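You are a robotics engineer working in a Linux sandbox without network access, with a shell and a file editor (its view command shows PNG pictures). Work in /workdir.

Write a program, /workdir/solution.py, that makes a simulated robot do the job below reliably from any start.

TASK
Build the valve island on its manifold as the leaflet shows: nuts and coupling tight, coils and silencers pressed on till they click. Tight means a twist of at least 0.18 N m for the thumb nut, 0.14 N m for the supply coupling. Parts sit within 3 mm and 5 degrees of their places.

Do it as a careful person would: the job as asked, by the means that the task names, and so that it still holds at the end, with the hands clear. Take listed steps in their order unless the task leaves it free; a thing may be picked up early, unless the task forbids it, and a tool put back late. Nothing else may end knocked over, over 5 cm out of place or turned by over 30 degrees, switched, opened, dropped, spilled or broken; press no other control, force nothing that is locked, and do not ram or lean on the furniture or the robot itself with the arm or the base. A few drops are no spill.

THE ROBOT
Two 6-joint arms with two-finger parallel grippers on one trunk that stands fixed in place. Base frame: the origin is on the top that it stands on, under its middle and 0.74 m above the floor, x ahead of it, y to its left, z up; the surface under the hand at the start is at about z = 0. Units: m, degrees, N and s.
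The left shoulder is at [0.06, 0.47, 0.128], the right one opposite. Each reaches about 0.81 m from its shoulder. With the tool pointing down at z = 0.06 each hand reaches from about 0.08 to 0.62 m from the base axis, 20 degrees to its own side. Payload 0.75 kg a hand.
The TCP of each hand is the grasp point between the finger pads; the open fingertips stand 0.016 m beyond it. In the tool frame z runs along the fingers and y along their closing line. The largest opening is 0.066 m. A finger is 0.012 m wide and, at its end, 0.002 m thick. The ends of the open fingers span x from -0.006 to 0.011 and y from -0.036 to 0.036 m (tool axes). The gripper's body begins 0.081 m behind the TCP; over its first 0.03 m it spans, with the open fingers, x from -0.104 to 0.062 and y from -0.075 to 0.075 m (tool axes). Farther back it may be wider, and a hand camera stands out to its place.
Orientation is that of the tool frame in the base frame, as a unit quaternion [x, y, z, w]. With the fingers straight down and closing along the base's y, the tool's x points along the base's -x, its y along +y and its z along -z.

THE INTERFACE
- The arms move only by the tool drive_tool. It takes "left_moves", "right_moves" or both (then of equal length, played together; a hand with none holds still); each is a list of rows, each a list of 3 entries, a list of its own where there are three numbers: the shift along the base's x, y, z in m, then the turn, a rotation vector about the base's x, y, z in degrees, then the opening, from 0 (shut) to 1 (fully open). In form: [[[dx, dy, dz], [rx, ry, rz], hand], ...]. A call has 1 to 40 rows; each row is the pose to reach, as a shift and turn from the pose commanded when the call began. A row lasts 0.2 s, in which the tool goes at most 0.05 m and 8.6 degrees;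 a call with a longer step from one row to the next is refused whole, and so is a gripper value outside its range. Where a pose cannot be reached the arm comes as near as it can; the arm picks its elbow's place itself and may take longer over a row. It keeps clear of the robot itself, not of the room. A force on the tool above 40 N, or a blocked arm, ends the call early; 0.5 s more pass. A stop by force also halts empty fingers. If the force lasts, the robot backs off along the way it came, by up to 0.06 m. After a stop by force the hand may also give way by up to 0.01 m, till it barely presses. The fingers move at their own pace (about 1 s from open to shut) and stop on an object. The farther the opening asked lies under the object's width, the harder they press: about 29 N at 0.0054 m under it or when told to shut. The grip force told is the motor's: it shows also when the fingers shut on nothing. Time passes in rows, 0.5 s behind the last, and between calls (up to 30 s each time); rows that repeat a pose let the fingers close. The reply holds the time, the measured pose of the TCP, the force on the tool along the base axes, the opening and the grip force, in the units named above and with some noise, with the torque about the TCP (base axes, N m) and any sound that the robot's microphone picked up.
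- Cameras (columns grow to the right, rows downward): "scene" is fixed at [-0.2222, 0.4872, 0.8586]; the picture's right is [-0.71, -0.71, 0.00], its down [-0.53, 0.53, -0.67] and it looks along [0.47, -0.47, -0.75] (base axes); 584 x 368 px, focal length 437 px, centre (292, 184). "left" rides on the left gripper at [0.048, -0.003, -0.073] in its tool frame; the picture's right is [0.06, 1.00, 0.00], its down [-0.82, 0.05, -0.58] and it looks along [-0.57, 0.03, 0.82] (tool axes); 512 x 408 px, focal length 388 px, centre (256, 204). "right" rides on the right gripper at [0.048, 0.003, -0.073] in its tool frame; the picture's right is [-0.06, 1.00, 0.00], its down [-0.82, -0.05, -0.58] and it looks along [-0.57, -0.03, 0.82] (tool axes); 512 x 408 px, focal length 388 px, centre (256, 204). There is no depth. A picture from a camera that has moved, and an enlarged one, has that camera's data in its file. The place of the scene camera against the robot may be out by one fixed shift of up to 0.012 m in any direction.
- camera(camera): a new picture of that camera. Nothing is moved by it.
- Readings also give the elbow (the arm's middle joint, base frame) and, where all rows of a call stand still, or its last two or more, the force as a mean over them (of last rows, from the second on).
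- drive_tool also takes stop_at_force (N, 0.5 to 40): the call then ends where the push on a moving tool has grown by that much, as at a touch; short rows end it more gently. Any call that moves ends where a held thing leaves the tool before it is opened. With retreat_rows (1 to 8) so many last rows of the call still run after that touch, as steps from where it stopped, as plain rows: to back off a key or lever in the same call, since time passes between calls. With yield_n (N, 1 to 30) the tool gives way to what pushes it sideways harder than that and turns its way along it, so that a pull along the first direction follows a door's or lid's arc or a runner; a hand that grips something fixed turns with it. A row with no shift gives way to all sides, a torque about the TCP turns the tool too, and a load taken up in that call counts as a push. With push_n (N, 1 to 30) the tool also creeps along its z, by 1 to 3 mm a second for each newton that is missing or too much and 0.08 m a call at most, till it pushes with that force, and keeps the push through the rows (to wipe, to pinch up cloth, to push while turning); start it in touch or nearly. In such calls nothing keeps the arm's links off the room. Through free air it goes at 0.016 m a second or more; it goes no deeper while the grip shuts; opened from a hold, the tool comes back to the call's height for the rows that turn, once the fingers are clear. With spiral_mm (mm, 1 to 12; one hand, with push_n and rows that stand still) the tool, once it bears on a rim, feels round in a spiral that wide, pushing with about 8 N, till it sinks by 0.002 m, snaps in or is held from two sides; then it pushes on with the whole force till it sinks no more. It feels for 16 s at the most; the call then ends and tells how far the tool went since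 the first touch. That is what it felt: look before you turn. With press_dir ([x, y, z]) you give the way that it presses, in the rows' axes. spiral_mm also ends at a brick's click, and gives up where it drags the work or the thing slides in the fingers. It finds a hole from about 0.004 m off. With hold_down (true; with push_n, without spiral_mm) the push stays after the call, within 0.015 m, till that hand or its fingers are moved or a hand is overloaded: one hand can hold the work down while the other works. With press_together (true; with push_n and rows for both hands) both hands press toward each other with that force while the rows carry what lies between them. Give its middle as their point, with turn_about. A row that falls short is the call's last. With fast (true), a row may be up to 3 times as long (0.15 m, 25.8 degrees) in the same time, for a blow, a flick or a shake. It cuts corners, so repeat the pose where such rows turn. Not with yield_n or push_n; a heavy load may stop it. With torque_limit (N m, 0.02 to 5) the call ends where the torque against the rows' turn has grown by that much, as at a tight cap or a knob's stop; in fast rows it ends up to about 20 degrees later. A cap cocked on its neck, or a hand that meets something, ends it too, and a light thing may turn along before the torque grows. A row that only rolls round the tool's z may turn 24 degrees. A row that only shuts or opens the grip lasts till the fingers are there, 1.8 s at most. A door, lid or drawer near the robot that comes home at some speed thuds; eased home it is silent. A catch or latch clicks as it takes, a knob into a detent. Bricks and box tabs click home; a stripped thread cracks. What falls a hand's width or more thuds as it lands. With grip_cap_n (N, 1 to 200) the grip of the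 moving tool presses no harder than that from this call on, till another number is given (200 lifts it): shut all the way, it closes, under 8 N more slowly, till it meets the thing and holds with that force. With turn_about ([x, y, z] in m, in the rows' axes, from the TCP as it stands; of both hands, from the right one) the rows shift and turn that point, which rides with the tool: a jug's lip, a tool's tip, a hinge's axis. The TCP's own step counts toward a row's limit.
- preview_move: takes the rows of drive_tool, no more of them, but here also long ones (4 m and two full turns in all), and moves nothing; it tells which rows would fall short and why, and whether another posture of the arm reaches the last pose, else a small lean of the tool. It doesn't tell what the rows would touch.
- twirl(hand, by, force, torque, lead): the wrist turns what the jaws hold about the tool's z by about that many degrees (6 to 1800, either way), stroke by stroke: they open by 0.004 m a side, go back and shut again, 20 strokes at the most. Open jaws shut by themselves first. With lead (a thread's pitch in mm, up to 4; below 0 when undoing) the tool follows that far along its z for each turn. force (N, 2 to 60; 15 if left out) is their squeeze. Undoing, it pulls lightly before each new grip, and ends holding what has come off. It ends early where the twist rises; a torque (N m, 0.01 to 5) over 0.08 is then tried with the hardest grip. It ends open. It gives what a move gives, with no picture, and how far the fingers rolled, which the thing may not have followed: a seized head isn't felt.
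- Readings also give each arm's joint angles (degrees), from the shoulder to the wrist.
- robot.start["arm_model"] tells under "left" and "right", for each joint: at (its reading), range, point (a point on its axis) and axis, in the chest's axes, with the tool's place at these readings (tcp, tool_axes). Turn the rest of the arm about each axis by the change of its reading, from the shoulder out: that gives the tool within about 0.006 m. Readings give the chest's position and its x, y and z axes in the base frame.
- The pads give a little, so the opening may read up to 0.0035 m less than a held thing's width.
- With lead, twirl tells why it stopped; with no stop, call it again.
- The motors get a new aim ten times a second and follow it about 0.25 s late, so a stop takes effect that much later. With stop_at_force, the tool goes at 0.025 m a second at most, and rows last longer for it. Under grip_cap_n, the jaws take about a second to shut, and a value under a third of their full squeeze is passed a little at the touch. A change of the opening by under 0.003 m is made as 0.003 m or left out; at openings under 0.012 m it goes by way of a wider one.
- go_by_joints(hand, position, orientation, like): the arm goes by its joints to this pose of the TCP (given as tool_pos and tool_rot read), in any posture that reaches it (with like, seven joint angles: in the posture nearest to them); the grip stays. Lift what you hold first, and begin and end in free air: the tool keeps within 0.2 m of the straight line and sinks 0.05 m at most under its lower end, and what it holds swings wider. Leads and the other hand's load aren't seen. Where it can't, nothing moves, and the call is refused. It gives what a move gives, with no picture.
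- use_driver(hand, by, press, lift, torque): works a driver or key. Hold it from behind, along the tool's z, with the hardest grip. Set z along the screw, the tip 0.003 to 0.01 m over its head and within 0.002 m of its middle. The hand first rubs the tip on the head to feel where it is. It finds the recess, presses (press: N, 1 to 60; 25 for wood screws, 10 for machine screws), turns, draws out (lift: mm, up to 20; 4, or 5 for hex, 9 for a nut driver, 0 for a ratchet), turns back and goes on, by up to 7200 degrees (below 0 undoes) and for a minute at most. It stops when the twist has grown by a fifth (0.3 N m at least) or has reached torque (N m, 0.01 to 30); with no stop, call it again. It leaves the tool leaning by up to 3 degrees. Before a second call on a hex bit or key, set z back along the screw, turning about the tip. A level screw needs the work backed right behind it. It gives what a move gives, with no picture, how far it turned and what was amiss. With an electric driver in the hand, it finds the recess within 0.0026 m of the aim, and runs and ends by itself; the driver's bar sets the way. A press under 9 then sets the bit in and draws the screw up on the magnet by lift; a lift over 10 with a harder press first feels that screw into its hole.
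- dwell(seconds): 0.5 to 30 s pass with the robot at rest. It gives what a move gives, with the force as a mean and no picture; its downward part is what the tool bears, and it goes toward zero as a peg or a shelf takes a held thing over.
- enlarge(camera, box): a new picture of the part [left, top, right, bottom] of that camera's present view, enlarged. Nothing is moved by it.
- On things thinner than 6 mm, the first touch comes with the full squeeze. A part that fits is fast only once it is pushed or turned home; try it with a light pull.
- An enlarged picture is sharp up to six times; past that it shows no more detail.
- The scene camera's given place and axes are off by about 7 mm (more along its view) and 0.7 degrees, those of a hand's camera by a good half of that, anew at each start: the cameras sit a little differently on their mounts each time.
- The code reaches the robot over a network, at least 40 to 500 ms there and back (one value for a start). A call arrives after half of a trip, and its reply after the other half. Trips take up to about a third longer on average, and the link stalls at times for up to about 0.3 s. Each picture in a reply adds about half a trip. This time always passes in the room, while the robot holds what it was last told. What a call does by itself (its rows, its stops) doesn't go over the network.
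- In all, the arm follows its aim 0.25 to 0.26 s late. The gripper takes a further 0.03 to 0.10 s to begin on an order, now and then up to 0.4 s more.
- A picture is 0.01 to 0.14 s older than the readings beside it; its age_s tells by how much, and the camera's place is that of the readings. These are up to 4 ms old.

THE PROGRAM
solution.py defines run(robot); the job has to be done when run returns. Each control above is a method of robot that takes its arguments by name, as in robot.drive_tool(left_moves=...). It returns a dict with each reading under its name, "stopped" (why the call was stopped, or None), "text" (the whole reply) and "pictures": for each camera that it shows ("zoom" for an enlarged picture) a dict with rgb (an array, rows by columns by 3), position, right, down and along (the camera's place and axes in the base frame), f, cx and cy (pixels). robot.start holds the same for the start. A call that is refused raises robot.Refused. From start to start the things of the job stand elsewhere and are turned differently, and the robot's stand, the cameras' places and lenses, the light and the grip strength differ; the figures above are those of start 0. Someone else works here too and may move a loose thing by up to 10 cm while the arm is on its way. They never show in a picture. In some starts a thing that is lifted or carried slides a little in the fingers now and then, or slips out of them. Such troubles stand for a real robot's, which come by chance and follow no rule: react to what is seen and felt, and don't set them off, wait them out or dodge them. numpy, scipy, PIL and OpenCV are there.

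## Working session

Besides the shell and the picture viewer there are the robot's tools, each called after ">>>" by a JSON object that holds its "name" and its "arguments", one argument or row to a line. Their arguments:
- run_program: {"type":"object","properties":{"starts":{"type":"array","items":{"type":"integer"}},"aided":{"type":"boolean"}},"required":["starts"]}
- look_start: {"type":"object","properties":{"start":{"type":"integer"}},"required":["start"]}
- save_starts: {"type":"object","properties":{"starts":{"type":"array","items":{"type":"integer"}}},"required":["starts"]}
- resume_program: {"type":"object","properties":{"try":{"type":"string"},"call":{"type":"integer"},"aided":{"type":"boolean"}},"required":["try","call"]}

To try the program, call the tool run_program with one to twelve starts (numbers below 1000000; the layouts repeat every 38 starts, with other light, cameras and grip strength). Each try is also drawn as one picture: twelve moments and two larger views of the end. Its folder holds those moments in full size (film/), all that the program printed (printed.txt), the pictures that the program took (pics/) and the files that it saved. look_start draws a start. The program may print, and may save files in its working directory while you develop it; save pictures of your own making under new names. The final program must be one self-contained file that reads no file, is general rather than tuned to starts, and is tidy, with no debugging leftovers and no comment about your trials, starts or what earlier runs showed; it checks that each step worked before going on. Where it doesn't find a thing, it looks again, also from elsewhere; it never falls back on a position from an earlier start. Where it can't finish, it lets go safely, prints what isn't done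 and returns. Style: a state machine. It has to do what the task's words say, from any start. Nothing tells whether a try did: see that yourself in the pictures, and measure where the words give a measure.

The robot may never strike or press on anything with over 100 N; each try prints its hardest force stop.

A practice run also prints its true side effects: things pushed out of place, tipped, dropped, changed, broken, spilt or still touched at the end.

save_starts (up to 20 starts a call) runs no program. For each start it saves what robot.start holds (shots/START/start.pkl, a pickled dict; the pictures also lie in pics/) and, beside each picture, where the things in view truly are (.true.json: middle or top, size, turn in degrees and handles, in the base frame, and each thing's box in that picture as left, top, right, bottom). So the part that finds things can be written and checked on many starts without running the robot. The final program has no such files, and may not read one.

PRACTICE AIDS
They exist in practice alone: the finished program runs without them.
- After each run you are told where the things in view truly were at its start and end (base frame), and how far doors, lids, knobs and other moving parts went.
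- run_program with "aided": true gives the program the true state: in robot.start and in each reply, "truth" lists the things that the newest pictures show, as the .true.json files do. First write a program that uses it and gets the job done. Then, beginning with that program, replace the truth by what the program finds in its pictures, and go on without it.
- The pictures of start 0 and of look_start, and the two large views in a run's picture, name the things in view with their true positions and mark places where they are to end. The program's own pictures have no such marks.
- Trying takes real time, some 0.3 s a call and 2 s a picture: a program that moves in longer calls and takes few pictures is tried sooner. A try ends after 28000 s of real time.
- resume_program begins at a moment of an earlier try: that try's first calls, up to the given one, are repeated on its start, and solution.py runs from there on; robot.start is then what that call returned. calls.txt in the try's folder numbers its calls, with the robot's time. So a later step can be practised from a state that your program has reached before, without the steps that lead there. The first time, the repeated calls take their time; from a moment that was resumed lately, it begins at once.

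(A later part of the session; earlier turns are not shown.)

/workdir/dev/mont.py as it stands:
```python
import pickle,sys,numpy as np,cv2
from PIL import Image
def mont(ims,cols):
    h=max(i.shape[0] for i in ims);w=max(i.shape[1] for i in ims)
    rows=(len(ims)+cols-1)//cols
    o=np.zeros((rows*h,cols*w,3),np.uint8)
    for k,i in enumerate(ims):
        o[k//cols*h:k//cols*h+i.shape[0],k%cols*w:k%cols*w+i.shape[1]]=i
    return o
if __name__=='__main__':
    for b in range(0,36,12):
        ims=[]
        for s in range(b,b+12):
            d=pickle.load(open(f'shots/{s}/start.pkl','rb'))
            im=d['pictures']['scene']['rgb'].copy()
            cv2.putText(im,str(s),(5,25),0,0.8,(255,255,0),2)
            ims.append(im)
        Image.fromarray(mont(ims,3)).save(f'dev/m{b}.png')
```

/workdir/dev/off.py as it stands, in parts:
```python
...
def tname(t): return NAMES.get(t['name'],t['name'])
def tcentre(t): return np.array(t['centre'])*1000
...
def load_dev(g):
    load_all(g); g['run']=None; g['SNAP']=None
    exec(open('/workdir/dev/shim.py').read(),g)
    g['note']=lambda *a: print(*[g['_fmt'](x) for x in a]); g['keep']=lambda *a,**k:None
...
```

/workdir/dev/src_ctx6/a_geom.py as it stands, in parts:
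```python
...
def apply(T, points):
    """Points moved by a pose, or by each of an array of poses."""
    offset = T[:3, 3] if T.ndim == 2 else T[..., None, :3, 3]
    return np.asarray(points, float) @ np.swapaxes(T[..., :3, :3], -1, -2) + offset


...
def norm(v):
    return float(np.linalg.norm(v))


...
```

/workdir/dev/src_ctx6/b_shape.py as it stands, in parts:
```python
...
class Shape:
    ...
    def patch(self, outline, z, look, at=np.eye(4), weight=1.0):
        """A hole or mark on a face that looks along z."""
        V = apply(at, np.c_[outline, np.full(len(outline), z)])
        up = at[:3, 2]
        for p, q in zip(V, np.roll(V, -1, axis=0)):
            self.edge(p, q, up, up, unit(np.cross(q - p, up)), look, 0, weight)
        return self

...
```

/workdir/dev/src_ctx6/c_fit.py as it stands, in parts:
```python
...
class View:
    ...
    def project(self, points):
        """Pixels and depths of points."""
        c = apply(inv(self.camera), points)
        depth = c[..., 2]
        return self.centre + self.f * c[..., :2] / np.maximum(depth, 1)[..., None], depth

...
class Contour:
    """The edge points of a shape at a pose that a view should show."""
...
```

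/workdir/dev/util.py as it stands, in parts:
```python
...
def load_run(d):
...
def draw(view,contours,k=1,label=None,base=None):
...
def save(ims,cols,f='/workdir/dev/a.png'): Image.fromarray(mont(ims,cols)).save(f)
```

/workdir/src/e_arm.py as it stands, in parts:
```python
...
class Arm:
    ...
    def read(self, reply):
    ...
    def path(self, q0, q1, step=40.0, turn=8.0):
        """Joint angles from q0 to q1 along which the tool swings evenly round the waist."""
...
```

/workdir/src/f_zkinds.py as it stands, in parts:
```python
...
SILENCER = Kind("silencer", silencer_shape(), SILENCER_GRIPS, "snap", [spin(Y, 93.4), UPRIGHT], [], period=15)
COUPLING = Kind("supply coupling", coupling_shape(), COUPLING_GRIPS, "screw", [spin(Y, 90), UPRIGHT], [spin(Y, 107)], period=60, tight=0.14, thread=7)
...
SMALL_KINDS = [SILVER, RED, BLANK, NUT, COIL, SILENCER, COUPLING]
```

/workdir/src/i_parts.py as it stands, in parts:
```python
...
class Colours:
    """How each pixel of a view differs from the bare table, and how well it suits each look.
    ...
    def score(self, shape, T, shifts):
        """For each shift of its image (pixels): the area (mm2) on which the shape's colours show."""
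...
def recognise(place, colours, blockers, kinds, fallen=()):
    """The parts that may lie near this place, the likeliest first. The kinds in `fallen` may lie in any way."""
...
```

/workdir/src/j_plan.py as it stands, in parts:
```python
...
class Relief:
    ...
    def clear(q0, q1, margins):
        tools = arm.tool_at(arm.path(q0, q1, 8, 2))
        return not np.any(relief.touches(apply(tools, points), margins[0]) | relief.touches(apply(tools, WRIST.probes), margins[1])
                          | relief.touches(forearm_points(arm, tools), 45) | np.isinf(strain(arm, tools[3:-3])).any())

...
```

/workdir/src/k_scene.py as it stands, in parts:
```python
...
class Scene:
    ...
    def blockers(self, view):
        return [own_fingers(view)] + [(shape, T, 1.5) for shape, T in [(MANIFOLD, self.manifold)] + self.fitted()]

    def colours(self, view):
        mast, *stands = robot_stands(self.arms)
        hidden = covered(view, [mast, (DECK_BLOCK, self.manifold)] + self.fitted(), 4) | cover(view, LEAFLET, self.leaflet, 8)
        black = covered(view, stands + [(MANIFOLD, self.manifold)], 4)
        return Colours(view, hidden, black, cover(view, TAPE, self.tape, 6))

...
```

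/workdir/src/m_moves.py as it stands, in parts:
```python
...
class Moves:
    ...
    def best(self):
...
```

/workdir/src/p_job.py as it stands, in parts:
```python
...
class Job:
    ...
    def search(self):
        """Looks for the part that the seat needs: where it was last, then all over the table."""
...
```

```bash
cd /workdir; for s in 6 35 10; do echo == $s; grep -v "let fall" runs/031_start$s/printed.txt | tail -8; grep -n "LET FALL\|TROUBLE" runs/031_start$s/notes.txt | cut -c1-150; done
```

```text
== 6
Not done: blanking block on station 3, silver valve on station 4, clamp bar, thumb nut 1, thumb nut 2, coil on station 1, coil on station 2, coil on station 4, silencer 1, silencer 2, supply coupling
44:105 LET FALL silver valve [115.70 45.96 154.10]
45:105 TROUBLE let fall
108:162 LET FALL red valve [137.16 222.34 154.86]
109:162 TROUBLE let fall
267:446 LET FALL blanking block [304.41 274.79 154.47]
268:446 TROUBLE let fall
== 35
Not done: thumb nut 2, coil on station 1, coil on station 2, coil on station 4, silencer 1, silencer 2, supply coupling
139:182 LET FALL blanking block [242.64 412.59 153.13]
140:182 TROUBLE let fall
248:278 LET FALL clamp bar [315.64 508.82 150.13]
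249:278 TROUBLE let fall
300:330 LET FALL thumb nut [572.38 403.67 152.45]
301:330 TROUBLE let fall
== 10
Not done: clamp bar, thumb nut 1, thumb nut 2, coil on station 1, coil on station 2, coil on station 4, silencer 1, silencer 2, supply coupling
107:157 LET FALL blanking block [145.60 264.45 158.75]
108:157 TROUBLE let fall
161:202 LET FALL silver valve [352.47 113.39 149.88]
162:202 TROUBLE let fall
222:269 LET FALL clamp bar [442.14 259.04 148.01]
223:269 TROUBLE let fall
```

```bash
cd /workdir; cat dev/hv.py; cat dev/off.py; ls runs/031_start32 | head; ls runs/031_start32/pics | sed -n 1,5p; sed -n 1,60p runs/031_start32/notes.txt | cut -c1-170
```

```text
# hv.py cols run:calls  -> hover pictures with the fitted shapes
from off import *
load_all(globals())
KINDS={k.name:k for k in SMALL_KINDS+[BAR]}
cols=int(sys.argv[1]); sc=float(sys.argv[2]); ims=[]
for a in sys.argv[3:]:
    r,cs=a.split(':'); L=load_run(f'/workdir/runs/{r.replace("_","_start")}')
    for c in cs.split(','):
        e=L[int(c)-L[0].get('base',0)]; X_=dict(e['extra']); cont=[]; B=[]
        cam=[d['camera'] for d in X_.values() if 'camera' in d]
        v=View(pic(e),cam[0] if cam else np.eye(4))
        if 'held' in X_:
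            d=X_['held']; w=d.get('width',24)
            F=(fingers(round(w)),d['camera']@inv(d['mount']),0.8)
            cont+=[Contour(KINDS[d['kind']].shape,d['T'],v,[F]),Contour(F[0],F[1],v,[(KINDS[d['kind']].shape,d['T'],0)])]; B=[F,(KINDS[d['kind']].shape,d['T'],1.5)]
        if 'island' in X_ and 'filled' in X_['island']:
            d=X_['island']; S=joined([(MANIFOLD,np.eye(4))]+[(s.kind.shape,s.local) for s,f in zip(leaflet_steps(),d['filled']) if f])
            cont.append(Contour(S,d['T'],v,B))
        if 'check' in X_ or 'hover' in X_:
            d=X_.get('check') or X_['hover']; cont.append(Contour(KINDS[d['kind']].shape,d['T'],v))
        ims.append(draw(v,cont,sc,f'{r}:{c}'))
save(ims,cols)
# offline helpers: rebuild arms and views from a run folder
from util import *
import time
G={}
def load_all(g):
    for f in sorted(glob.glob('/workdir/src/*.py')): exec(compile(open(f).read(),f,'exec'),g)
class FakeRobot: pass
def open_run(d,g):
    L=load_run(d)
    r=FakeRobot(); r.start=L[0]['r']
    for c,p in r.start['pictures'].items(): p['rgb']=np.array(Image.open(f'{d}/pics/000_{c}.png').convert('RGB'))
    A={h:g['Arm'](r,h) for h in ('left','right')}
    return L,r,A
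def view_at(L,i,A):
    e=L[i]; a=A[e['kw']['camera']]
    for j in range(i,-1,-1):
        if a.name+'_gripper_width' in L[j]['r']: a.width=1000*L[j]['r'][a.name+'_gripper_width']; break
    v=a.view_of(pic(e)); v.i=i; return v
def truth0(n):
    d=json.load(open(glob.glob(f'/workdir/shots/{n%38}/pics/*scene.true.json')[0]))
    out={}
    for f in glob.glob(f'/workdir/shots/{n%38}/pics/*.true.json'):
        d=json.load(open(f))
        for t in (d if isinstance(d,list) else d['things']): out[(t['name'],tuple(t['centre']))]=t
    return list(out.values())
def calibrated(d,g):
    globals().update(g)
    L,r,A=open_run(d,g)
    V=[view_at(L,i,A) for i,e in enumerate(L) if e['name']=='camera'][:16]
    cal=Calibration(list(A.values()))
    for a in A.values(): cal.sight_fingers(a,[v for v in V if v.arm is a])
    refresh(V)
    st=robot_stands(A.values())
    T=guess_manifold(V,st)
    mid=shift(x=(PLATE[0]+PLATE[1])/2)
    size=lambda v,T: Contour(MANIFOLD,T,v,[own_fingers(v)]).weight.sum()
    best=[v for a in A.values() for v in sorted((v for v in V if v.arm is a),key=lambda v:-size(v,T))[:2]]
    fs=[[seek_manifold(v,[T@mid@spin(Z,fl+d)@inv(mid) for d in range(-9,10,3)],[own_fingers(v)],60) for v in best] for fl in (0,180)]
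    fs=max(fs,key=lambda f:sum(x.amount for x in f))
    for v,f in zip(best,fs): cal.sight_manifold(v,f)
    cal.manifold=place_on_table(*fs[0].T[:2,3],heading(fs[0].T)); cal.solve(); refresh(V)
    cal.sightings=[]
    for v in V:
        if size(v,cal.manifold)>50:
            f=seek_manifold(v,[cal.manifold],[own_fingers(v)],16)
            if f.quality>0.6: cal.sight_manifold(v,f)
    cal.solve(); refresh(V)
    return L,A,V,cal,st
NAMES={'silver air valve':'silver valve','red air valve':'red valve','solenoid coil':'coil','exhaust silencer':'silencer'}
def tname(t): return NAMES.get(t['name'],t['name'])
def tcentre(t): return np.array(t['centre'])*1000
def thead(t): return t['yaw']+(270 if t['name']=='supply coupling' else 0)
def phead(kind,T): return heading(T,2) if abs(T[2,2])<.5 else heading(T)
def load_dev(g):
    load_all(g); g['run']=None; g['SNAP']=None
    exec(open('/workdir/dev/shim.py').read(),g)
    g['note']=lambda *a: print(*[g['_fmt'](x) for x in a]); g['keep']=lambda *a,**k:None
def at_call(run,call,g):
    d=f'/workdir/runs/{run.replace("_","_start")}'
    n=max(k for k in (int(f.split('_')[-1][:-4]) for f in glob.glob(d+'/snap_*')) if k<=call)
    sc,busy=g['restore'](None,pickle.load(open(f'{d}/snap_{n}.pkl','rb')))
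    L=load_run(d); b=L[0].get('base',0)
    for e in L[n-b+1:call-b+1]:
        for a in sc.arms:
            if a.name+'_moves' in e['kw']: a.read(e['r']); a.opening=e['kw'][a.name+'_moves'][-1][2]*66
    return sc,L
calls.txt
film
film.png
log.pkl
notes.txt
pics
printed.txt
snap_1018.pkl
snap_1075.pkl
snap_1128.pkl
000_left.json
000_left.png
000_right.json
000_right.png
000_scene.json
0 STATE begin
4 STATE survey
60 SNAP calibrated
60 guess [197.00 -189.00] coil 92.86
60 guess [158.00 381.00] blanking block 82.66
60 guess [311.00 -474.00] coil 91.97
60 guess [581.00 -216.00] blanking block 41.91
60 guess [443.00 57.00] silencer 84.81
60 guess [401.00 -201.00] silencer 86.16
60 guess [341.00 309.00] thumb nut 62.22
60 guess [110.00 -21.00] coil 82.22
60 guess [539.00 -204.00] blanking block 49.03
60 guess [203.00 -9.00] thumb nut 41.36
60 guess [422.00 177.00] silver valve 73.52
60 guess [425.00 -96.00] supply coupling 37.64
60 guess [194.00 279.00] red valve 37.44
60 guess [440.00 276.00] silver valve 46.54
60 guess [-4.00 159.00] red valve 0.00
60 guess [554.00 -288.00] supply coupling -6.60
62 identify [114.09 -9.59] coil 95.24 0.78 32.33 0 up [0.00 0.00 1.00] TRUE coil d6 z14 yaw162 tilt0
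66 identify [196.72 -185.27] coil 103.27 0.85 27.01 0 up [0.00 0.00 1.00] TRUE coil d4 z14 yaw-112 tilt0
68 identify [403.85 -199.87] silencer 73.32 0.83 1.66 27.74 up [-1.00 0.00 -0.06] TRUE silenc d4 z9 yaw-60 tilt94
70 identify [535.91 -193.07] blanking block 31.11 0.19 -4.66 30.97 up [0.00 0.00 1.00] TRUE silenc d159 z9 yaw-60 tilt94
72 identify [535.91 -193.07] blanking block 35.54 0.20 -5.53 27.69 up [0.00 0.00 1.00] TRUE silenc d155 z9 yaw-60 tilt94
74 identify [535.91 -193.07] blanking block 36.92 0.20 -3.76 25.95 up [0.00 0.00 1.00] TRUE silenc d153 z9 yaw-60 tilt94
76 identify [597.26 -209.96] blanking block 24.20 0.27 1.03 14.08 up [0.00 0.00 1.00] TRUE silenc d197 z9 yaw-60 tilt94
78 identify [597.26 -209.96] blanking block 25.85 0.24 -5.71 24.59 up [0.00 0.00 1.00] TRUE silenc d207 z9 yaw-60 tilt94
80 identify [597.26 -209.96] blanking block 28.86 0.22 -7.72 25.64 up [0.00 0.00 1.00] TRUE silenc d207 z9 yaw-60 tilt94
82 identify [308.33 -466.74] coil 95.29 0.83 19.55 0 up [0.00 0.00 1.00] TRUE coil d3 z14 yaw0 tilt0
84 identify [447.86 55.77] silencer 82.69 0.82 8.38 -4.88 up [-1.00 0.00 -0.06] TRUE silenc d6 z9 yaw-23 tilt94
87 identify [426.03 190.06] silver valve 84.84 0.64 50.50 0 up [0.00 0.00 1.00] TRUE silver d5 z30 yaw174 tilt0
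89 identify [456.14 293.61] silver valve 60.50 0.61 47.68 56.81 up [0.00 0.00 1.00] TRUE silver d5 z30 yaw132 tilt0
91 identify [456.14 293.61] silver valve 65.19 0.62 45.56 54.75 up [0.00 0.00 1.00] TRUE silver d6 z30 yaw132 tilt0
94 identify [456.14 293.61] silver valve 59.23 0.62 43.77 48.55 up [0.00 0.00 1.00] TRUE silver d6 z30 yaw132 tilt0
96 identify [343.53 310.53] thumb nut 77.22 0.75 21.00 0 up [0.00 0.00 1.00] TRUE thumb  d6 z8 yaw93 tilt0
98 identify [161.30 380.81] blanking block 100.59 0.72 17.51 43.49 up [0.00 0.00 1.00] TRUE blanki d5 z15 yaw-89 tilt0
100 identify [500.00 400.00] clamp bar 330.02 0.87 0 0 up [0.00 0.00 1.00] TRUE clamp  d6 z5 yaw-18 tilt0
102 identify [202.55 -8.15] thumb nut 83.44 0.87 22.70 0 up [0.00 0.00 1.00] TRUE thumb  d6 z8 yaw117 tilt0
104 identify [206.76 274.96] red valve 119.67 0.82 21.36 0 up [0.00 0.00 1.00] TRUE red va d7 z30 yaw-115 tilt0
108 identify [417.93 -96.69] supply coupling 16.08 0.41 3.77 8.48 up [-1.00 0.00 0.00] TRUE supply d12 z12 yaw-61 tilt90
110 identify [417.93 -96.69] supply coupling 9.70 0.34 4.35 7.85 up [0.00 0.00 1.00] TRUE supply d12 z12 yaw-61 tilt90
113 identify [17.00 180.00] supply coupling -24.81 0.13 -42.70 -25.92 up [-1.00 0.00 0.00] TRUE red va d187 z30 yaw-115 tilt0
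116 identify [540.62 -264.36] blanking block 5.81 0.09 -17.85 1.44 up [0.00 0.00 1.00] TRUE silenc d167 z9 yaw-60 tilt94
118 identify [540.62 -264.36] blanking block 7.47 0.16 -17.93 2.20 up [0.00 0.00 1.00] TRUE silenc d165 z9 yaw-60 tilt94
118 STATE choose
118 SNAP choose
118 MOVE silver valve on station 1 left 120 0.60 False [424.70 189.46] [300.53 36.33 44.00]
118 STATE approach
122 hover silver valve 89.06 0.75 TRUE silver d5 z30 yaw174 tilt0
123    close 0.71 [-0.42 -0.94 -1.26 0.36 -0.05 0.26]
126 reached 1.56 None
126 STATE grasp
127 between 0.68 [-0.02 0.03 0.03 -0.04 0.66 0.14] [-0.83 0.30 1.80]
128 gripped 53.70 54 32.70 [-1.05 0.38 1.83 0.16 0.57 -0.17]
129 STATE bring
131 held 0.67 0.67 156.59 [-0.09 -0.11 -0.18 -0.40 0.22 0.22] 
131 island 0.77 139.31 [-0.39 -0.64 -0.97 0.17 0.09 -0.00]
131 error [-0.01 -1.77 30.65 -0.40 0.64 0.07]
131 STATE slide_on
133 held 0.66 0.66 154.06 [-0.02 -0.20 -0.30 -0.51 0.21 0.13] 
```

```bash
cd /workdir/dev; cat util.py | head -40; python3 hv.py 3 1.2 031_32:108,110,1005,1007,70,76
```

```text
import sys,os,glob,json,pickle,numpy as np,cv2
from PIL import Image
sys.path.insert(0,'/workdir/dev')
from mont import mont
np.set_printoptions(precision=2,suppress=True,linewidth=200)
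def load_src(names,g):
    for n in names: exec(compile(open(f'/workdir/src/{n}.py').read(),n,'exec'),g)
def load_run(d):
    L=pickle.load(open(d+'/log.pkl','rb'))
    fs=sorted((f for f in glob.glob(d+'/pics/*.png') if not os.path.basename(f).startswith('000_')),key=lambda f:(int(os.path.basename(f).split('_')[0]),f))
    k=len(fs)-sum(len(e['r']['pictures']) for e in L[1:])
    if 'base' not in L[0]: L[0]['base']=len(open(d+'/calls.txt').read().splitlines())-len(L)+1
    for e in L:
        if e['name']=='start': continue
        for c,p in e['r']['pictures'].items():
            assert fs[k].endswith(c+'.png'),(fs[k],c)
            p['file']=fs[k];k+=1
    return L
def pic(e):
    p=list(e['r']['pictures'].values())[0]
    if 'rgb' not in p: p['rgb']=np.array(Image.open(p['file']).convert('RGB'))
    return p
def campose(p):
    from scipy.spatial.transform import Rotation
    T=np.eye(4);T[:3,:3]=Rotation.from_matrix(np.c_[p['right'],p['down'],p['along']]).as_matrix();T[:3,3]=np.array(p['position'])*1000
    return T
def draw(view,contours,k=1,label=None,base=None):
    im=cv2.resize(view.rgb,None,fx=k,fy=k,interpolation=cv2.INTER_CUBIC) if base is None else base
    cols=[(0,255,0),(255,0,255),(0,255,255),(255,255,0),(255,80,80)]
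    for j,c in enumerate(contours):
        for u in c.pixels:
            x,y=np.round((u+0.5)*k-0.5).astype(int)
            if 0<=x<im.shape[1] and 0<=y<im.shape[0]: im[y,x]=cols[j%5]
            if k<=1 and 0<=x<im.shape[1]-1 and 0<=y<im.shape[0]: im[y,x+1]=cols[j%5]
    if label is not None: cv2.putText(im,str(label),(3,14),0,0.5,(255,0,255),1)
    return im
def save(ims,cols,f='/workdir/dev/a.png'): Image.fromarray(mont(ims,cols)).save(f)
```

View /workdir/dev/a.png

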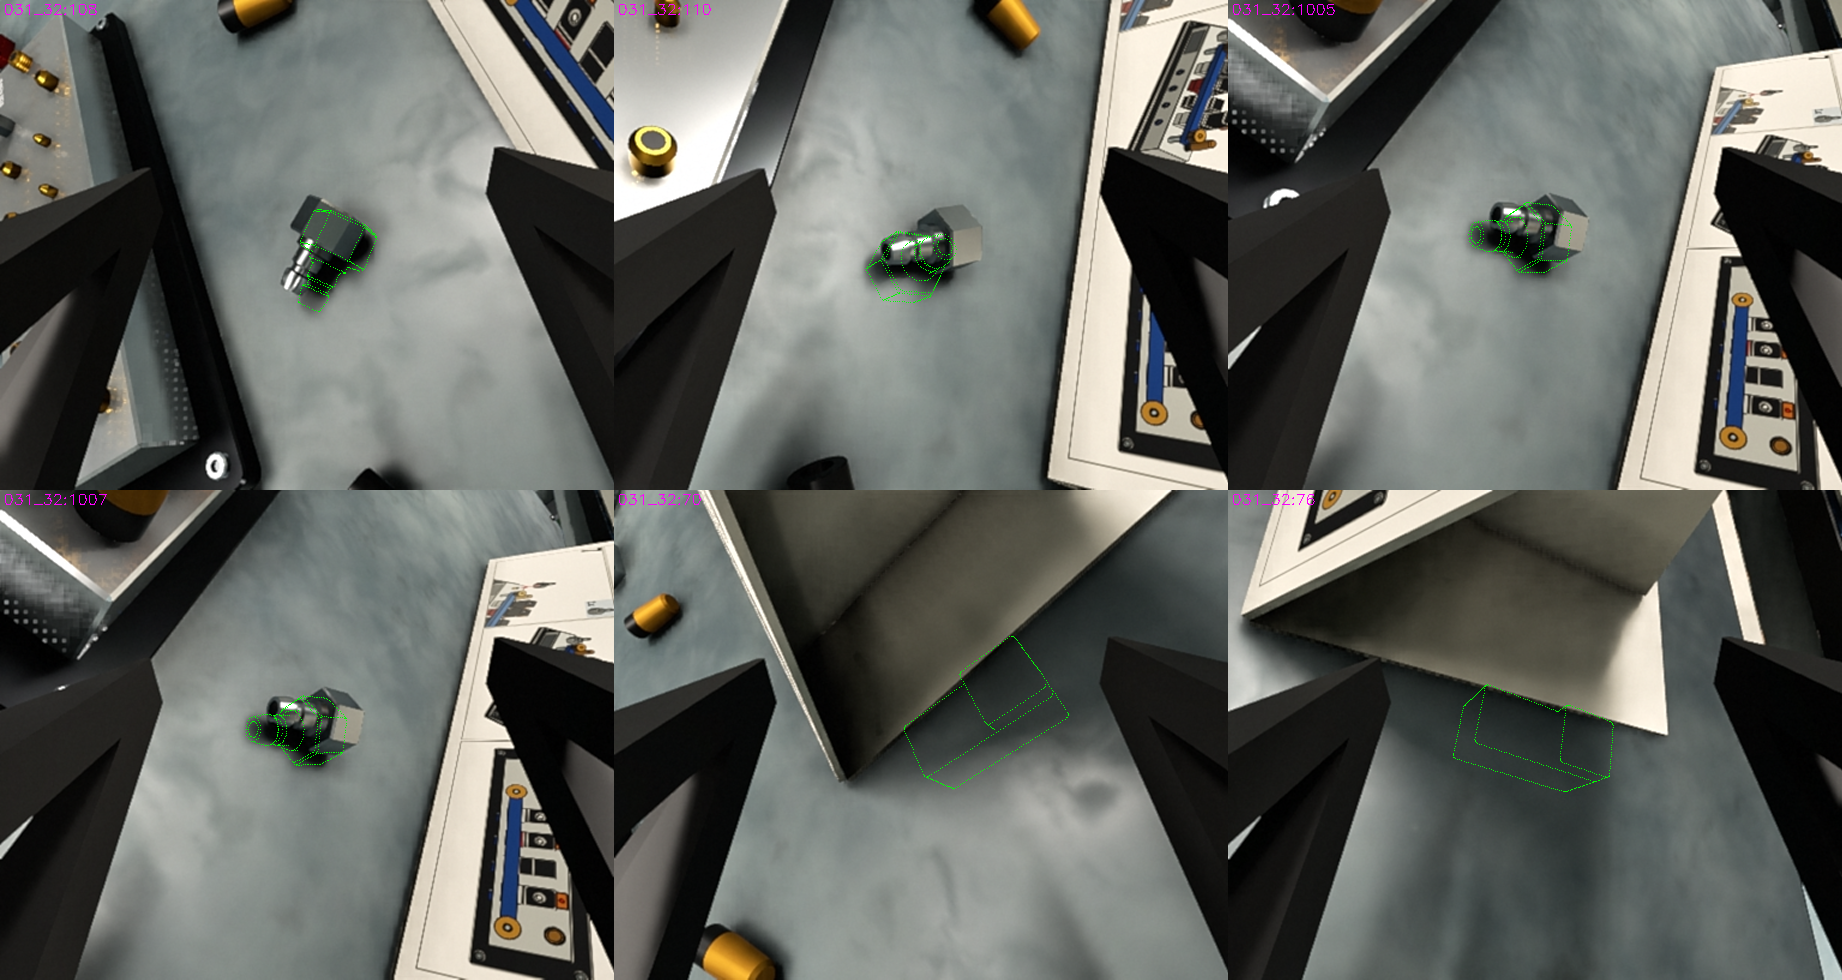

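```bash
cd /workdir/dev; cat t74.py | head -50; grep -h "identify.*TRUE supply d[0-9] \|identify.*TRUE supply d1[0-9] " ../runs/0{28,29,30,31}_*/notes.txt | cut -c1-150 | head -50; ls ../runs | tr '\n' ' '
```

```text
from off import *
load_dev(globals())
run='028_'+sys.argv[1]
sc,L=at_call(run,125,globals()); A={a.name:a for a in sc.arms}; ey=Eyes(sc)
for a in sc.arms: a.drift=np.eye(4)
V=[view_at(L,i,A) for i,e in enumerate(L) if e['name']=='camera'][:16]; refresh(V)
t=time.time(); ey.find_leaflet_and_tape(V); print('tape',sc.tape[:2,3],heading(sc.tape),time.time()-t); tape=sc.tape
sc.loose=[]; note=lambda *a:None
for s in sc.seats: s.filled=False
G=ey.guess_parts(V,()); print(time.time()-t)
TT=truth0(int(sys.argv[1]))
for g in G:
    x=min(TT,key=lambda x:norm(tcentre(x)[:2]-g.place)); d=norm(tcentre(x)[:2]-g.place)
    print(g.kind.name[:6],g.place.astype(int),int(g.evidence),'OK' if d<15 and tname(x)==g.kind.name else tname(x)[:6] if d<15 else '--',end='; ')
if sys.argv[1]=='1':
    sc,L=at_call(run,611,globals()); sc.tape=tape; A={a.name:a for a in sc.arms}; C=[]; ims=[]
    print([t for t in L[612]['r']['truth'] if norm(tcentre(t)[:2]-[221,-83])<30])
    for i in (612,615,617):
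        v=view_at(L,i,A); v.camera=dict(L[i]['extra'])['check']['camera']; C.append(sc.colours(v)); t=time.time()
        F=recognise(np.array([221.7,-82.6]),C,sc.blockers,SMALL_KINDS,[COIL])
        print(time.time()-t,[(p.kind.name[:5],int(p.evidence),round(float(p.quality),2),p.T[2,:3].round().tolist()) for p in F[:4]])
    for c in C: ims+=[draw(c.view,[Contour(COIL.shape,F[0].T,c.view)],1)]
    for c in C: ims+=[(np.clip(c.suits[...,[3,0,2]]*.5+.5,0,1)*255).astype(np.uint8)]
    save(ims,3)
92 identify [235.20 -317.36] supply coupling 14.63 0.34 9.37 9.32 up [-1.00 0.00 0.00] TRUE supply d5 z12 yaw129 tilt90
94 identify [235.20 -317.36] supply coupling 36.82 0.63 13.54 7.80 up [-1.00 0.00 0.00] TRUE supply d4 z12 yaw129 tilt90
96 identify [235.20 -317.36] supply coupling 37.75 0.64 4.34 7.98 up [-1.00 0.00 0.00] TRUE supply d4 z12 yaw129 tilt90
87 identify [380.57 -193.25] supply coupling 47.06 0.76 21.33 5.85 up [-1.00 0.00 0.00] TRUE supply d4 z12 yaw173 tilt90
1096 identify [372.60 -262.19] supply coupling 17.57 0.40 10.79 14.33 up [-1.00 0.00 0.00] TRUE supply d7 z13 yaw172 tilt90
1099 identify [372.60 -262.19] supply coupling 36.35 0.68 -0.92 16.35 up [-1.00 0.00 0.00] TRUE supply d4 z13 yaw172 tilt90
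1101 identify [372.60 -262.19] supply coupling 36.02 0.68 0.93 17.20 up [-1.00 0.00 0.00] TRUE supply d4 z13 yaw172 tilt90
1109 identify [371.55 -261.27] supply coupling 39.44 0.69 8.71 17.45 up [-1.00 0.00 0.00] TRUE supply d3 z13 yaw172 tilt90
1111 identify [371.55 -261.27] supply coupling 27.32 0.54 1.31 16.27 up [-1.00 0.00 0.00] TRUE supply d3 z13 yaw172 tilt90
1113 identify [371.55 -261.27] supply coupling 23.60 0.50 -0.41 15.69 up [-1.00 0.00 0.00] TRUE supply d3 z13 yaw172 tilt90
1156 identify [372.42 -261.41] supply coupling 35.24 0.68 7.74 17.95 up [-1.00 0.00 0.00] TRUE supply d4 z13 yaw172 tilt90
1158 identify [372.42 -261.41] supply coupling 34.69 0.68 -2.86 16.50 up [-1.00 0.00 0.00] TRUE supply d4 z13 yaw172 tilt90
1160 identify [372.42 -261.41] supply coupling 34.16 0.68 0.24 15.28 up [-1.00 0.00 0.00] TRUE supply d4 z13 yaw172 tilt90
1168 identify [371.54 -261.26] supply coupling 38.61 0.70 8.35 20.94 up [-1.00 0.00 0.00] TRUE supply d4 z13 yaw172 tilt90
1170 identify [371.54 -261.26] supply coupling 35.93 0.69 0.27 18.45 up [-1.00 0.00 0.00] TRUE supply d4 z13 yaw172 tilt90
1172 identify [371.54 -261.26] supply coupling 35.13 0.69 -0.33 16.43 up [-1.00 0.00 0.00] TRUE supply d4 z13 yaw172 tilt90
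1199 identify [80.81 -85.04] supply coupling 25.27 0.45 11.38 21.69 up [0.00 0.00 1.00] TRUE supply d9 z19 yaw30 tilt0
1201 identify [80.81 -85.04] supply coupling 22.30 0.38 -0.18 15.41 up [0.00 0.00 1.00] TRUE supply d7 z19 yaw30 tilt0
1203 identify [80.81 -85.04] supply coupling 24.64 0.43 -2.06 18.39 up [0.00 0.00 1.00] TRUE supply d6 z19 yaw30 tilt0
1240 identify [80.08 -84.68] supply coupling 51.06 0.73 7.55 24.21 up [0.00 0.00 1.00] TRUE supply d3 z19 yaw30 tilt0
1242 identify [80.08 -84.68] supply coupling 50.78 0.75 1.74 20.48 up [0.00 0.00 1.00] TRUE supply d3 z19 yaw30 tilt0
1250 identify [80.67 -85.00] supply coupling 26.49 0.49 14.81 24.05 up [0.00 0.00 1.00] TRUE supply d9 z19 yaw30 tilt0
1252 identify [80.67 -85.00] supply coupling 50.51 0.74 5.11 18.68 up [0.00 0.00 1.00] TRUE supply d3 z19 yaw30 tilt0
108 identify [417.93 -96.69] supply coupling 16.08 0.41 3.77 8.48 up [-1.00 0.00 0.00] TRUE supply d12 z12 yaw-61 tilt90
110 identify [417.93 -96.69] supply coupling 9.70 0.34 4.35 7.85 up [0.00 0.00 1.00] TRUE supply d12 z12 yaw-61 tilt90
1003 identify [423.59 -104.16] coil 27.82 0.36 18.21 23.06 up [-1.00 0.00 0.00] TRUE supply d8 z12 yaw-61 tilt90
1005 identify [423.59 -104.16] supply coupling 15.64 0.41 12.07 13.97 up [-1.00 0.00 0.00] TRUE supply d13 z12 yaw-61 tilt90
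1007 identify [423.59 -104.16] supply coupling 16.65 0.41 12.62 11.29 up [-1.00 0.00 0.00] TRUE supply d13 z12 yaw-61 tilt90
1067 identify [422.02 -100.37] supply coupling 18.18 0.43 17.96 12.95 up [-1.00 0.00 0.00] TRUE supply d13 z12 yaw-61 tilt90
1069 identify [422.02 -100.37] supply coupling 16.26 0.39 7.67 12.35 up [-1.00 0.00 0.00] TRUE supply d13 z12 yaw-61 tilt90
1071 identify [422.02 -100.37] supply coupling 15.83 0.38 6.78 9.71 up [-1.00 0.00 0.00] TRUE supply d13 z12 yaw-61 tilt90
1112 identify [409.80 -102.59] blanking block 30.56 0.32 25.87 21.94 up [0.00 0.25 -0.97] TRUE supply d8 z12 yaw-61 tilt90
1114 identify [409.80 -102.59] coil 14.68 0.30 13.97 6.58 up [0.00 -1.00 0.00] TRUE supply d18 z12 yaw-61 tilt90
1165 identify [422.70 -101.22] coil 25.83 0.31 17.64 14.90 up [-1.00 0.00 0.00] TRUE supply d8 z12 yaw-61 tilt90
1167 identify [422.70 -101.22] supply coupling 14.16 0.38 11.15 9.91 up [-1.00 0.00 0.00] TRUE supply d12 z12 yaw-61 tilt90
1221 identify [418.23 -98.41] coil 28.34 0.35 19.97 20.43 up [-1.00 0.00 0.00] TRUE supply d8 z12 yaw-61 tilt90
1223 identify [418.23 -98.41] supply coupling 15.76 0.41 10.23 12.50 up [-1.00 0.00 0.00] TRUE supply d10 z12 yaw-61 tilt90
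1225 identify [418.23 -98.41] coil 11.93 0.31 11.66 7.96 up [0.00 -1.00 0.00] TRUE supply d19 z12 yaw-61 tilt90
1285 identify [417.68 -105.92] blanking block 21.21 0.25 20.45 18.80 up [0.00 0.25 -0.97] TRUE supply d8 z12 yaw-61 tilt90
1287 identify [417.68 -105.92] blanking block 21.49 0.23 19.87 17.94 up [0.00 0.25 -0.97] TRUE supply d6 z12 yaw-61 tilt90
1289 identify [417.68 -105.92] blanking block 12.97 0.25 12.82 10.38 up [0.00 0.25 -0.97] TRUE supply d8 z12 yaw-61 tilt90
1344 identify [422.61 -101.35] coil 27.94 0.36 17.58 14.31 up [-1.00 0.00 0.00] TRUE supply d8 z12 yaw-61 tilt90
1346 identify [422.61 -101.35] supply coupling 14.32 0.39 10.75 9.40 up [-1.00 0.00 0.00] TRUE supply d13 z12 yaw-61 tilt90
89 identify [149.23 -208.17] supply coupling 11.15 0.43 6.50 9.54 up [-1.00 0.00 0.00] TRUE supply d14 z12 yaw-77 tilt90
436 identify [150.66 -217.31] supply coupling 42.97 0.76 21.25 8.96 up [-1.00 0.00 0.00] TRUE supply d6 z12 yaw-77 tilt90
88 identify [165.76 -140.75] supply coupling 38.96 0.68 15.29 17.06 up [-1.00 0.00 0.00] TRUE supply d6 z12 yaw55 tilt90
90 identify [165.76 -140.75] supply coupling 36.64 0.68 8.91 16.44 up [-1.00 0.00 0.00] TRUE supply d6 z12 yaw55 tilt90
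92 identify [165.76 -140.75] supply coupling 38.60 0.70 3.62 11.74 up [-1.00 0.00 0.00] TRUE supply d7 z12 yaw55 tilt90
002_start1 004_start17 005_start0 005_start1 005_start10 005_start11 005_start2 005_start3 005_start38 005_start39 005_start4 005_start5 005_start7 005_start9 006_start0 007_start0 007_start38 008_start0 009_start3 009_start5 010_start3 011_start3 012_start0 013_start0 014_start0 014_start6 015_start0 015_start38 016_start0 017_start12 017_start13 017_start14 017_start15 017_start6 017_start8 018_start0 018_start12 018_start14 018_start6 019_start12 020_start0 020_start6 021_start0 022_start0 023_start0 024_start0 025_start0 026_start0 027_start0 028_start0 028_start1 028_start2 028_start4 028_start6 028_start7 029_start4 030_start6 031_start10 031_start20 031_start32 031_start35 031_start4 031_start6 
```

```bash
cd /workdir/dev; cat > ds1.py <<'E'
# builds a dataset of identify views
from off import *
load_dev(globals())
out=[]
for d in sorted(glob.glob('/workdir/runs/0*_start*')):
    if int(os.path.basename(d)[:3])<28 or not glob.glob(d+'/snap_*') or not os.path.exists(d+'/log.pkl'): continue
    try: L=load_run(d)
    except Exception as e: print(d,e); continue
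    b=L[0].get('base',0); snaps=sorted(int(f.split('_')[-1][:-4]) for f in glob.glob(d+'/snap_*')); n0=0
    idn={int(l.split()[0]) for l in open(d+'/notes.txt') if l.split()[1:2]==['identify']}
    for i,e in enumerate(L):
        c=dict(e['extra']).get('check')
        if not c or i+b not in idn: continue
        k=[s for s in snaps if s<=i+b] or snaps[:1]
        S=pickle.load(open(f'{d}/snap_{k[-1]}.pkl','rb')); arm=e['kw']['camera']
        p=list(e['r']['pictures'].values())[0]
        out.append(dict(run=os.path.basename(d).replace('start',''),call=i+b,file=p['file'],pic={k:p[k] for k in('f','cx','cy')},camera=c['camera'],arm=arm,snap=f'{d}/snap_{k[-1]}.pkl',place=c.get('place'),n=c.get('n'),truth=e['r'].get('truth',[]),kind=c['kind'],T=c['T'])); n0+=1
    print(d[-12:],n0,sum(o['place'] is not None for o in out))
pickle.dump(out,open('ds1.pkl','wb'))
E
python3 ds1.py; python3 -c "
import pickle;D=pickle.load(open('/workdir/dev/ds1.pkl','rb'));print(D[-1]['truth'][:2])"
```

```text
s/028_start0 51 51
s/028_start1 78 129
s/028_start2 37 166
s/028_start4 1 167
s/028_start6 30 197
s/028_start7 27 224
/031_start10 62 286
/031_start20 65 351
/031_start32 122 473
/031_start35 147 620
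s/031_start4 0 620
s/031_start6 112 732
[{'name': 'silver air valve', 'centre': [0.245, 0.087, 0.074], 'size': [0.024, 0.054, 0.06], 'yaw': -89.0, 'tilt': 0, 'foot_top_z': [0.044, 0.104]}, {'name': 'red air valve', 'centre': [0.245, 0.049, 0.074], 'size': [0.024, 0.054, 0.06], 'yaw': -90.0, 'tilt': 0, 'foot_top_z': [0.044, 0.104]}]
```

```bash
cd /workdir/dev; cat > ds2.py <<'E'
from off import *
D=pickle.load(open('/workdir/dev/ds1.pkl','rb'))
class NoArm: pass
_S={}
def scene_of(o,g):
    if o['snap'] not in _S:
        _S.clear(); sc=g['restore'](None,pickle.load(open(o['snap'],'rb')))[0]
        if sc.tape is None: sc.tape=g['shift'](-2000)
        _S[o['snap']]=sc
    return _S[o['snap']]
def view_of(o,g):
    sc=scene_of(o,g); v=g['View'](dict(o['pic'],rgb=np.array(Image.open(o['file']).convert('RGB'))),o['camera'])
    v.arm=[a for a in sc.arms if a.name==o['arm']][0]; v.width=66; return sc,v
def true_near(o,r=22):
    ts=[t for t in o['truth'] if t['name']!='leaflet' and t['centre'][2]<0.04]
    t=min(ts,key=lambda t:np.linalg.norm(tcentre(t)[:2]-o['place']),default=None)
    return t if t and np.linalg.norm(tcentre(t)[:2]-o['place'])<r else None
E
cat > t80.py <<'E'
from ds2 import *
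load_dev(globals())
import collections
print(collections.Counter((tname(true_near(o))[:8]+str(true_near(o)['tilt']//10*10) if true_near(o) else '-') for o in D))
ims=[]
for o in D:
    t=true_near(o)
    if t and t['name']=='supply coupling' and len(ims)<40 and (o['run']!='031_32' or o['call']<1010):
        sc,v=view_of(o,globals()); u=v.project(tcentre(t))[0].astype(int)
        im=draw(v,[Contour([k for k in SMALL_KINDS if k.name==o['kind']][0].shape,o['T'],v)],2)
        im=np.pad(im,((200,200),(200,200),(0,0)))[2*u[1]+90:2*u[1]+310,2*u[0]+90:2*u[0]+310].copy(); cv2.putText(im,f"{o['run']}:{o['call']}",(3,14),0,0.5,(255,0,255),1); ims.append(im)
save(ims,8)
E
python3 t80.py
```

```text
Counter({'-': 366, 'supply c90': 62, 'coil0': 56, 'silencer90': 42, 'clamp ba90': 41, 'silver v0': 34, 'thumb nu0': 28, 'blanking0': 18, 'clamp ba0': 17, 'red valv0': 12, 'coil90': 10, 'silver v90': 10, 'supply c0': 7, 'coil110': 6, 'red valv90': 6, 'thumb nu40': 5, 'thumb nu90': 5, 'blanking90': 4, 'coil180': 2, 'thumb nu180': 1})
```

View /workdir/dev/a.png

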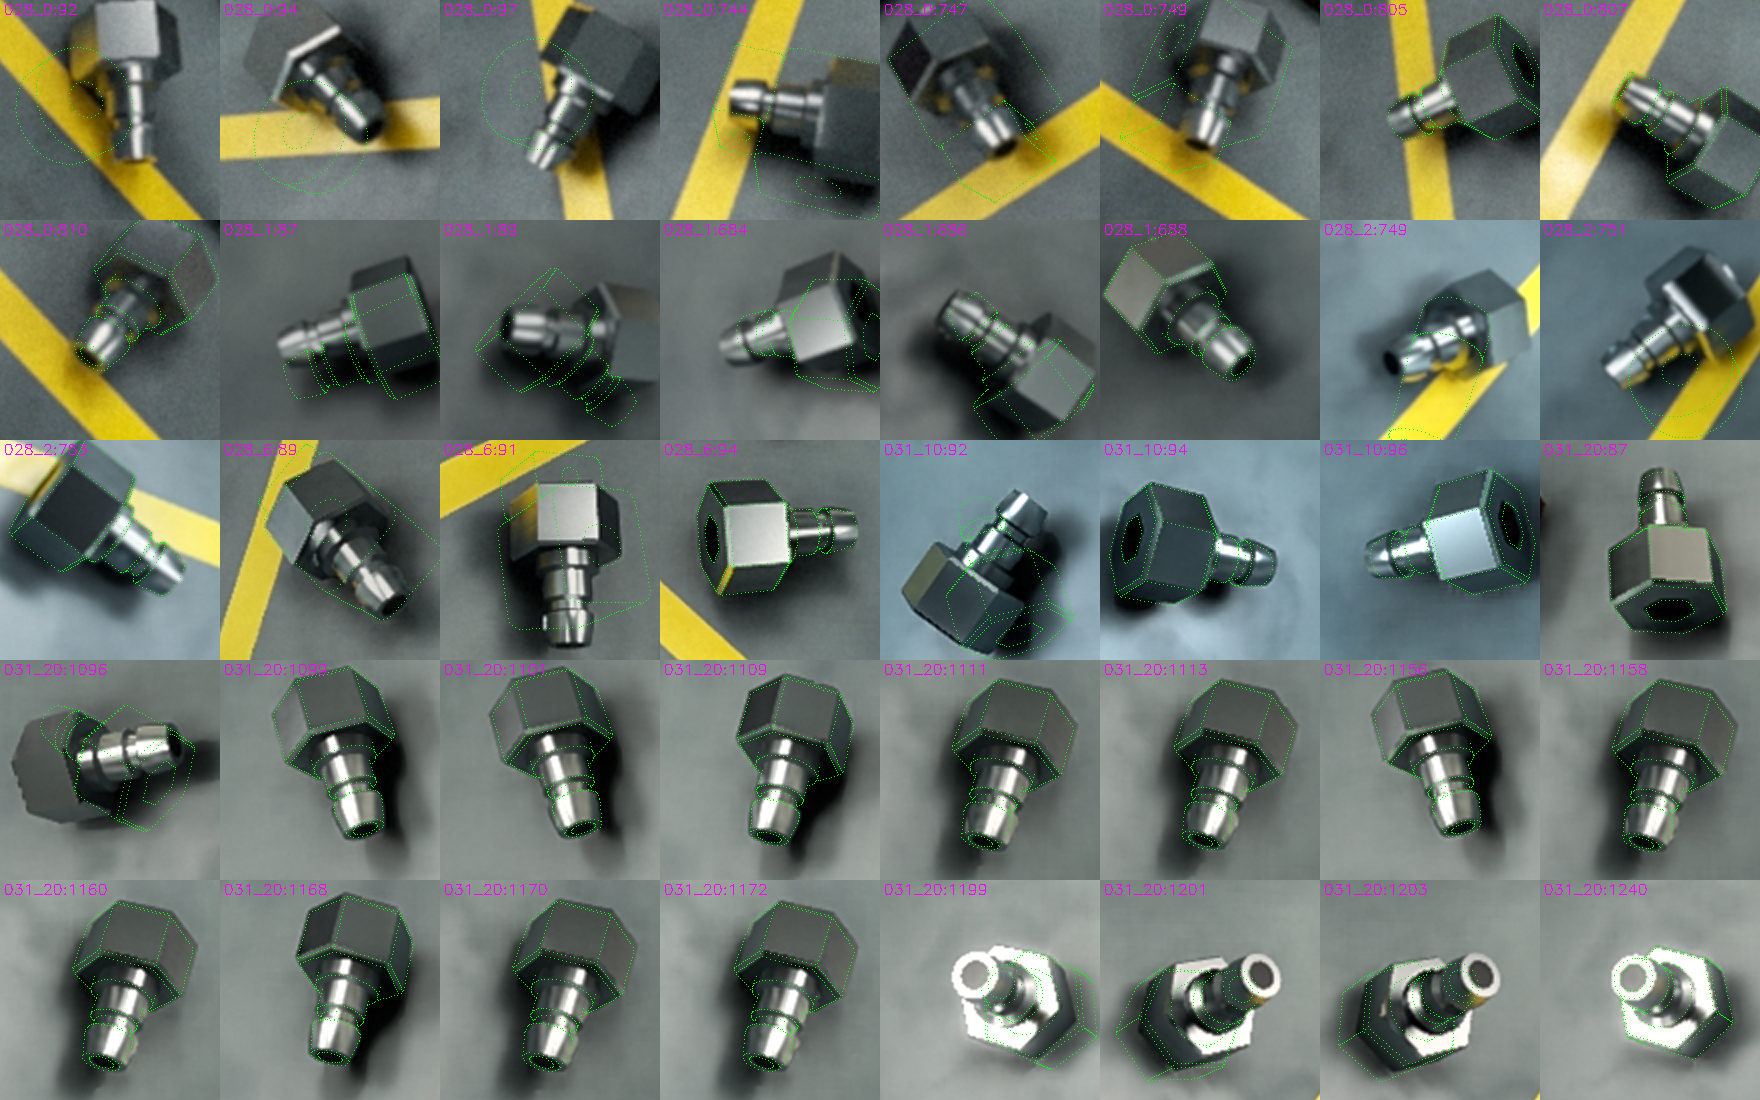

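```bash
cd /workdir/dev; mkdir -p src_ctx7; cp ../src/* src_ctx7/; cat > t81.py <<'E'
# single view, true kind only: evidence reached by the search.  usage: t81.py tag [patch.py]
from ds2 import *
load_dev(globals())
if len(sys.argv)>2: exec(open(sys.argv[2]).read())
K={k.name:k for k in SMALL_KINDS}; R={}; t0=time.time(); seen={}
for o in D:
    t=true_near(o)
    if not t or tname(t) not in K: continue
    key=(o['run'],t['name'],tuple(t['centre'])); seen[key]=seen.get(key,0)+1
    if seen[key]>(6 if t['name']=='supply coupling' else 3): continue
    sc,v=view_of(o,globals()); k=K[tname(t)]
    fallen=t['tilt']>20 and not(k in(SILENCER,COUPLING) and abs(t['tilt']-92)<5)
    p=recognise(o['place'],[sc.colours(v)],sc.blockers,[k],[k]*fallen)[0]
    R[o['run'],o['call']]=(k.name+'*'*fallen,p.evidence,p.quality,norm(p.place-tcentre(t)[:2]),p.T)
pickle.dump(R,open(f'r81_{sys.argv[1]}.pkl','wb')); print(sys.argv[1],len(R),time.time()-t0)
E
cat > c81.py <<'E'
import pickle,glob,sys,numpy as np,collections
A={f[4:-4]:pickle.load(open(f,'rb')) for f in sorted(glob.glob('r81_*.pkl'))}
keys=list(A['base']); best={k:max(a[k][2] for a in A.values()) for k in keys}
for n,a in A.items():
    bad=[k for k in keys if a[k][2]<best[k]-0.06]
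    print(n,len(bad),dict(collections.Counter(a[k][0][:7]+a[k][0][-1] for k in bad)))
    if n in sys.argv[1:]: print([(k,a[k][0][:6],round(float(a[k][2]),2),round(float(best[k]),2)) for k in bad]); print('LOW',[(k,a[k][0][:6],round(float(best[k]),2)) for k in keys if best[k]<0.52])
E
cat > p81a.py <<'E'
POW=float(os.environ.get('POW',4)); SPREAD=float(os.environ.get('SPREAD',1.6)); HALF=float(os.environ.get('HALF',7)); WE=float(os.environ.get('WE',2)); BASE_=float(os.environ.get('BASE',0.3))
_ci=Colours.__init__
def _init(self,view,*a):
    _ci(self,view,*a)
    rgb=view.rgb.astype(np.float32)*view.gain
    fine=cv2.GaussianBlur(rgb,(0,0),0.9)-cv2.GaussianBlur(rgb,(0,0),2.7)
    g=cv2.Sobel(fine,-1,1,0)/4+1j*cv2.Sobel(fine,-1,0,1)/4
    g=np.take_along_axis(g,np.abs(g).argmax(2)[...,None],2)[...,0]
    m=np.abs(g); s=m**2/(m**2+HALF**2)
    r=max(1,round(SPREAD*view.f*abs(view.camera[2,2])/view.camera[2,3]))
    form=cv2.getStructuringElement(cv2.MORPH_ELLIPSE,(2*r+1,)*2)
    self.sharp=np.dstack([cv2.GaussianBlur(cv2.dilate((s*np.abs(np.cos(np.angle(g)-k*np.pi/8))**POW).astype(np.float32),form),(0,0),0.5*r) for k in range(8)])
Colours.__init__=_init
_ev=evidence
def evidence(shape,T,colours,blockers,moves=np.zeros((1,3))):
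    if len(moves)==1: return _ev(shape,T,colours,blockers)
    view=colours.view
    c=Contour(shape,T,view,blockers,most=120)
    if len(c.index)<10: return np.zeros(len(moves))
    scale,middle=np.median(c.scale),apply(T,shape.middle)
    shifts=view.project(middle+moves)[0]-view.project(middle)[0]
    column,row=np.moveaxis(np.clip(np.round(c.pixels[:,None]+shifts),0,view.size-1).astype(int),-1,0)
    way=np.round(np.arctan2(c.normal[:,1],c.normal[:,0])*8/np.pi).astype(int)%8
    return WE*c.weight@(colours.sharp[row,column,way[:,None]]-BASE_)*5/scale*0.5+colours.score(shape,T,shifts)/25
E
(OMP_NUM_THREADS=1 python3 t81.py base & OMP_NUM_THREADS=1 python3 t81.py a p81a.py; wait); python3 c81.py a
```

```text
a 255 122.40178847312927
base 255 129.62589573860168
a 0 {}
[]
LOW [(('028_1', 612), 'coil*', 0.41), (('028_1', 615), 'coil*', 0.34), (('028_1', 617), 'coil*', 0.49), (('031_20', 256), 'silver', 0.49), (('031_20', 258), 'silver', 0.52), (('031_20', 505), 'thumb ', 0.47), (('031_20', 543), 'thumb ', 0.49), (('031_6', 114), 'silver', 0.5), (('031_6', 175), 'silver', 0.46)]
base 38 {'supply g': 34, 'coill': 2, 'thumb nt': 1, 'thumb n*': 1}
```

```bash
cd /workdir/dev; cat > v81.py <<'E'
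from ds2 import *
load_dev(globals())
R=pickle.load(open(f'r81_{sys.argv[1]}.pkl','rb')); K={k.name:k for k in SMALL_KINDS}
order=sorted(R,key=lambda k:R[k][2])[:32]; ims=[]
for key in order:
    o=[o for o in D if (o['run'],o['call'])==key][0]; sc,v=view_of(o,globals()); k=K[R[key][0].rstrip('*')]; T=R[key][4]
    u=v.project(apply(T,k.shape.middle))[0].astype(int)
    im=draw(v,[Contour(k.shape,T,v,sc.blockers(v))],1.5); u=(u*1.5).astype(int)
    im=np.pad(im,((200,200),(200,200),(0,0)))[u[1]+85:u[1]+315,u[0]+85:u[0]+315].copy(); cv2.putText(im,f"{o['run']}:{o['call']} {R[key][2]:.2f} {R[key][1]:.0f} t{true_near(o)['tilt']}",(3,14),0,0.45,(255,0,255),1); ims.append(im)
save(ims,8)
E
python3 v81.py a
```

```text
(no output)
```

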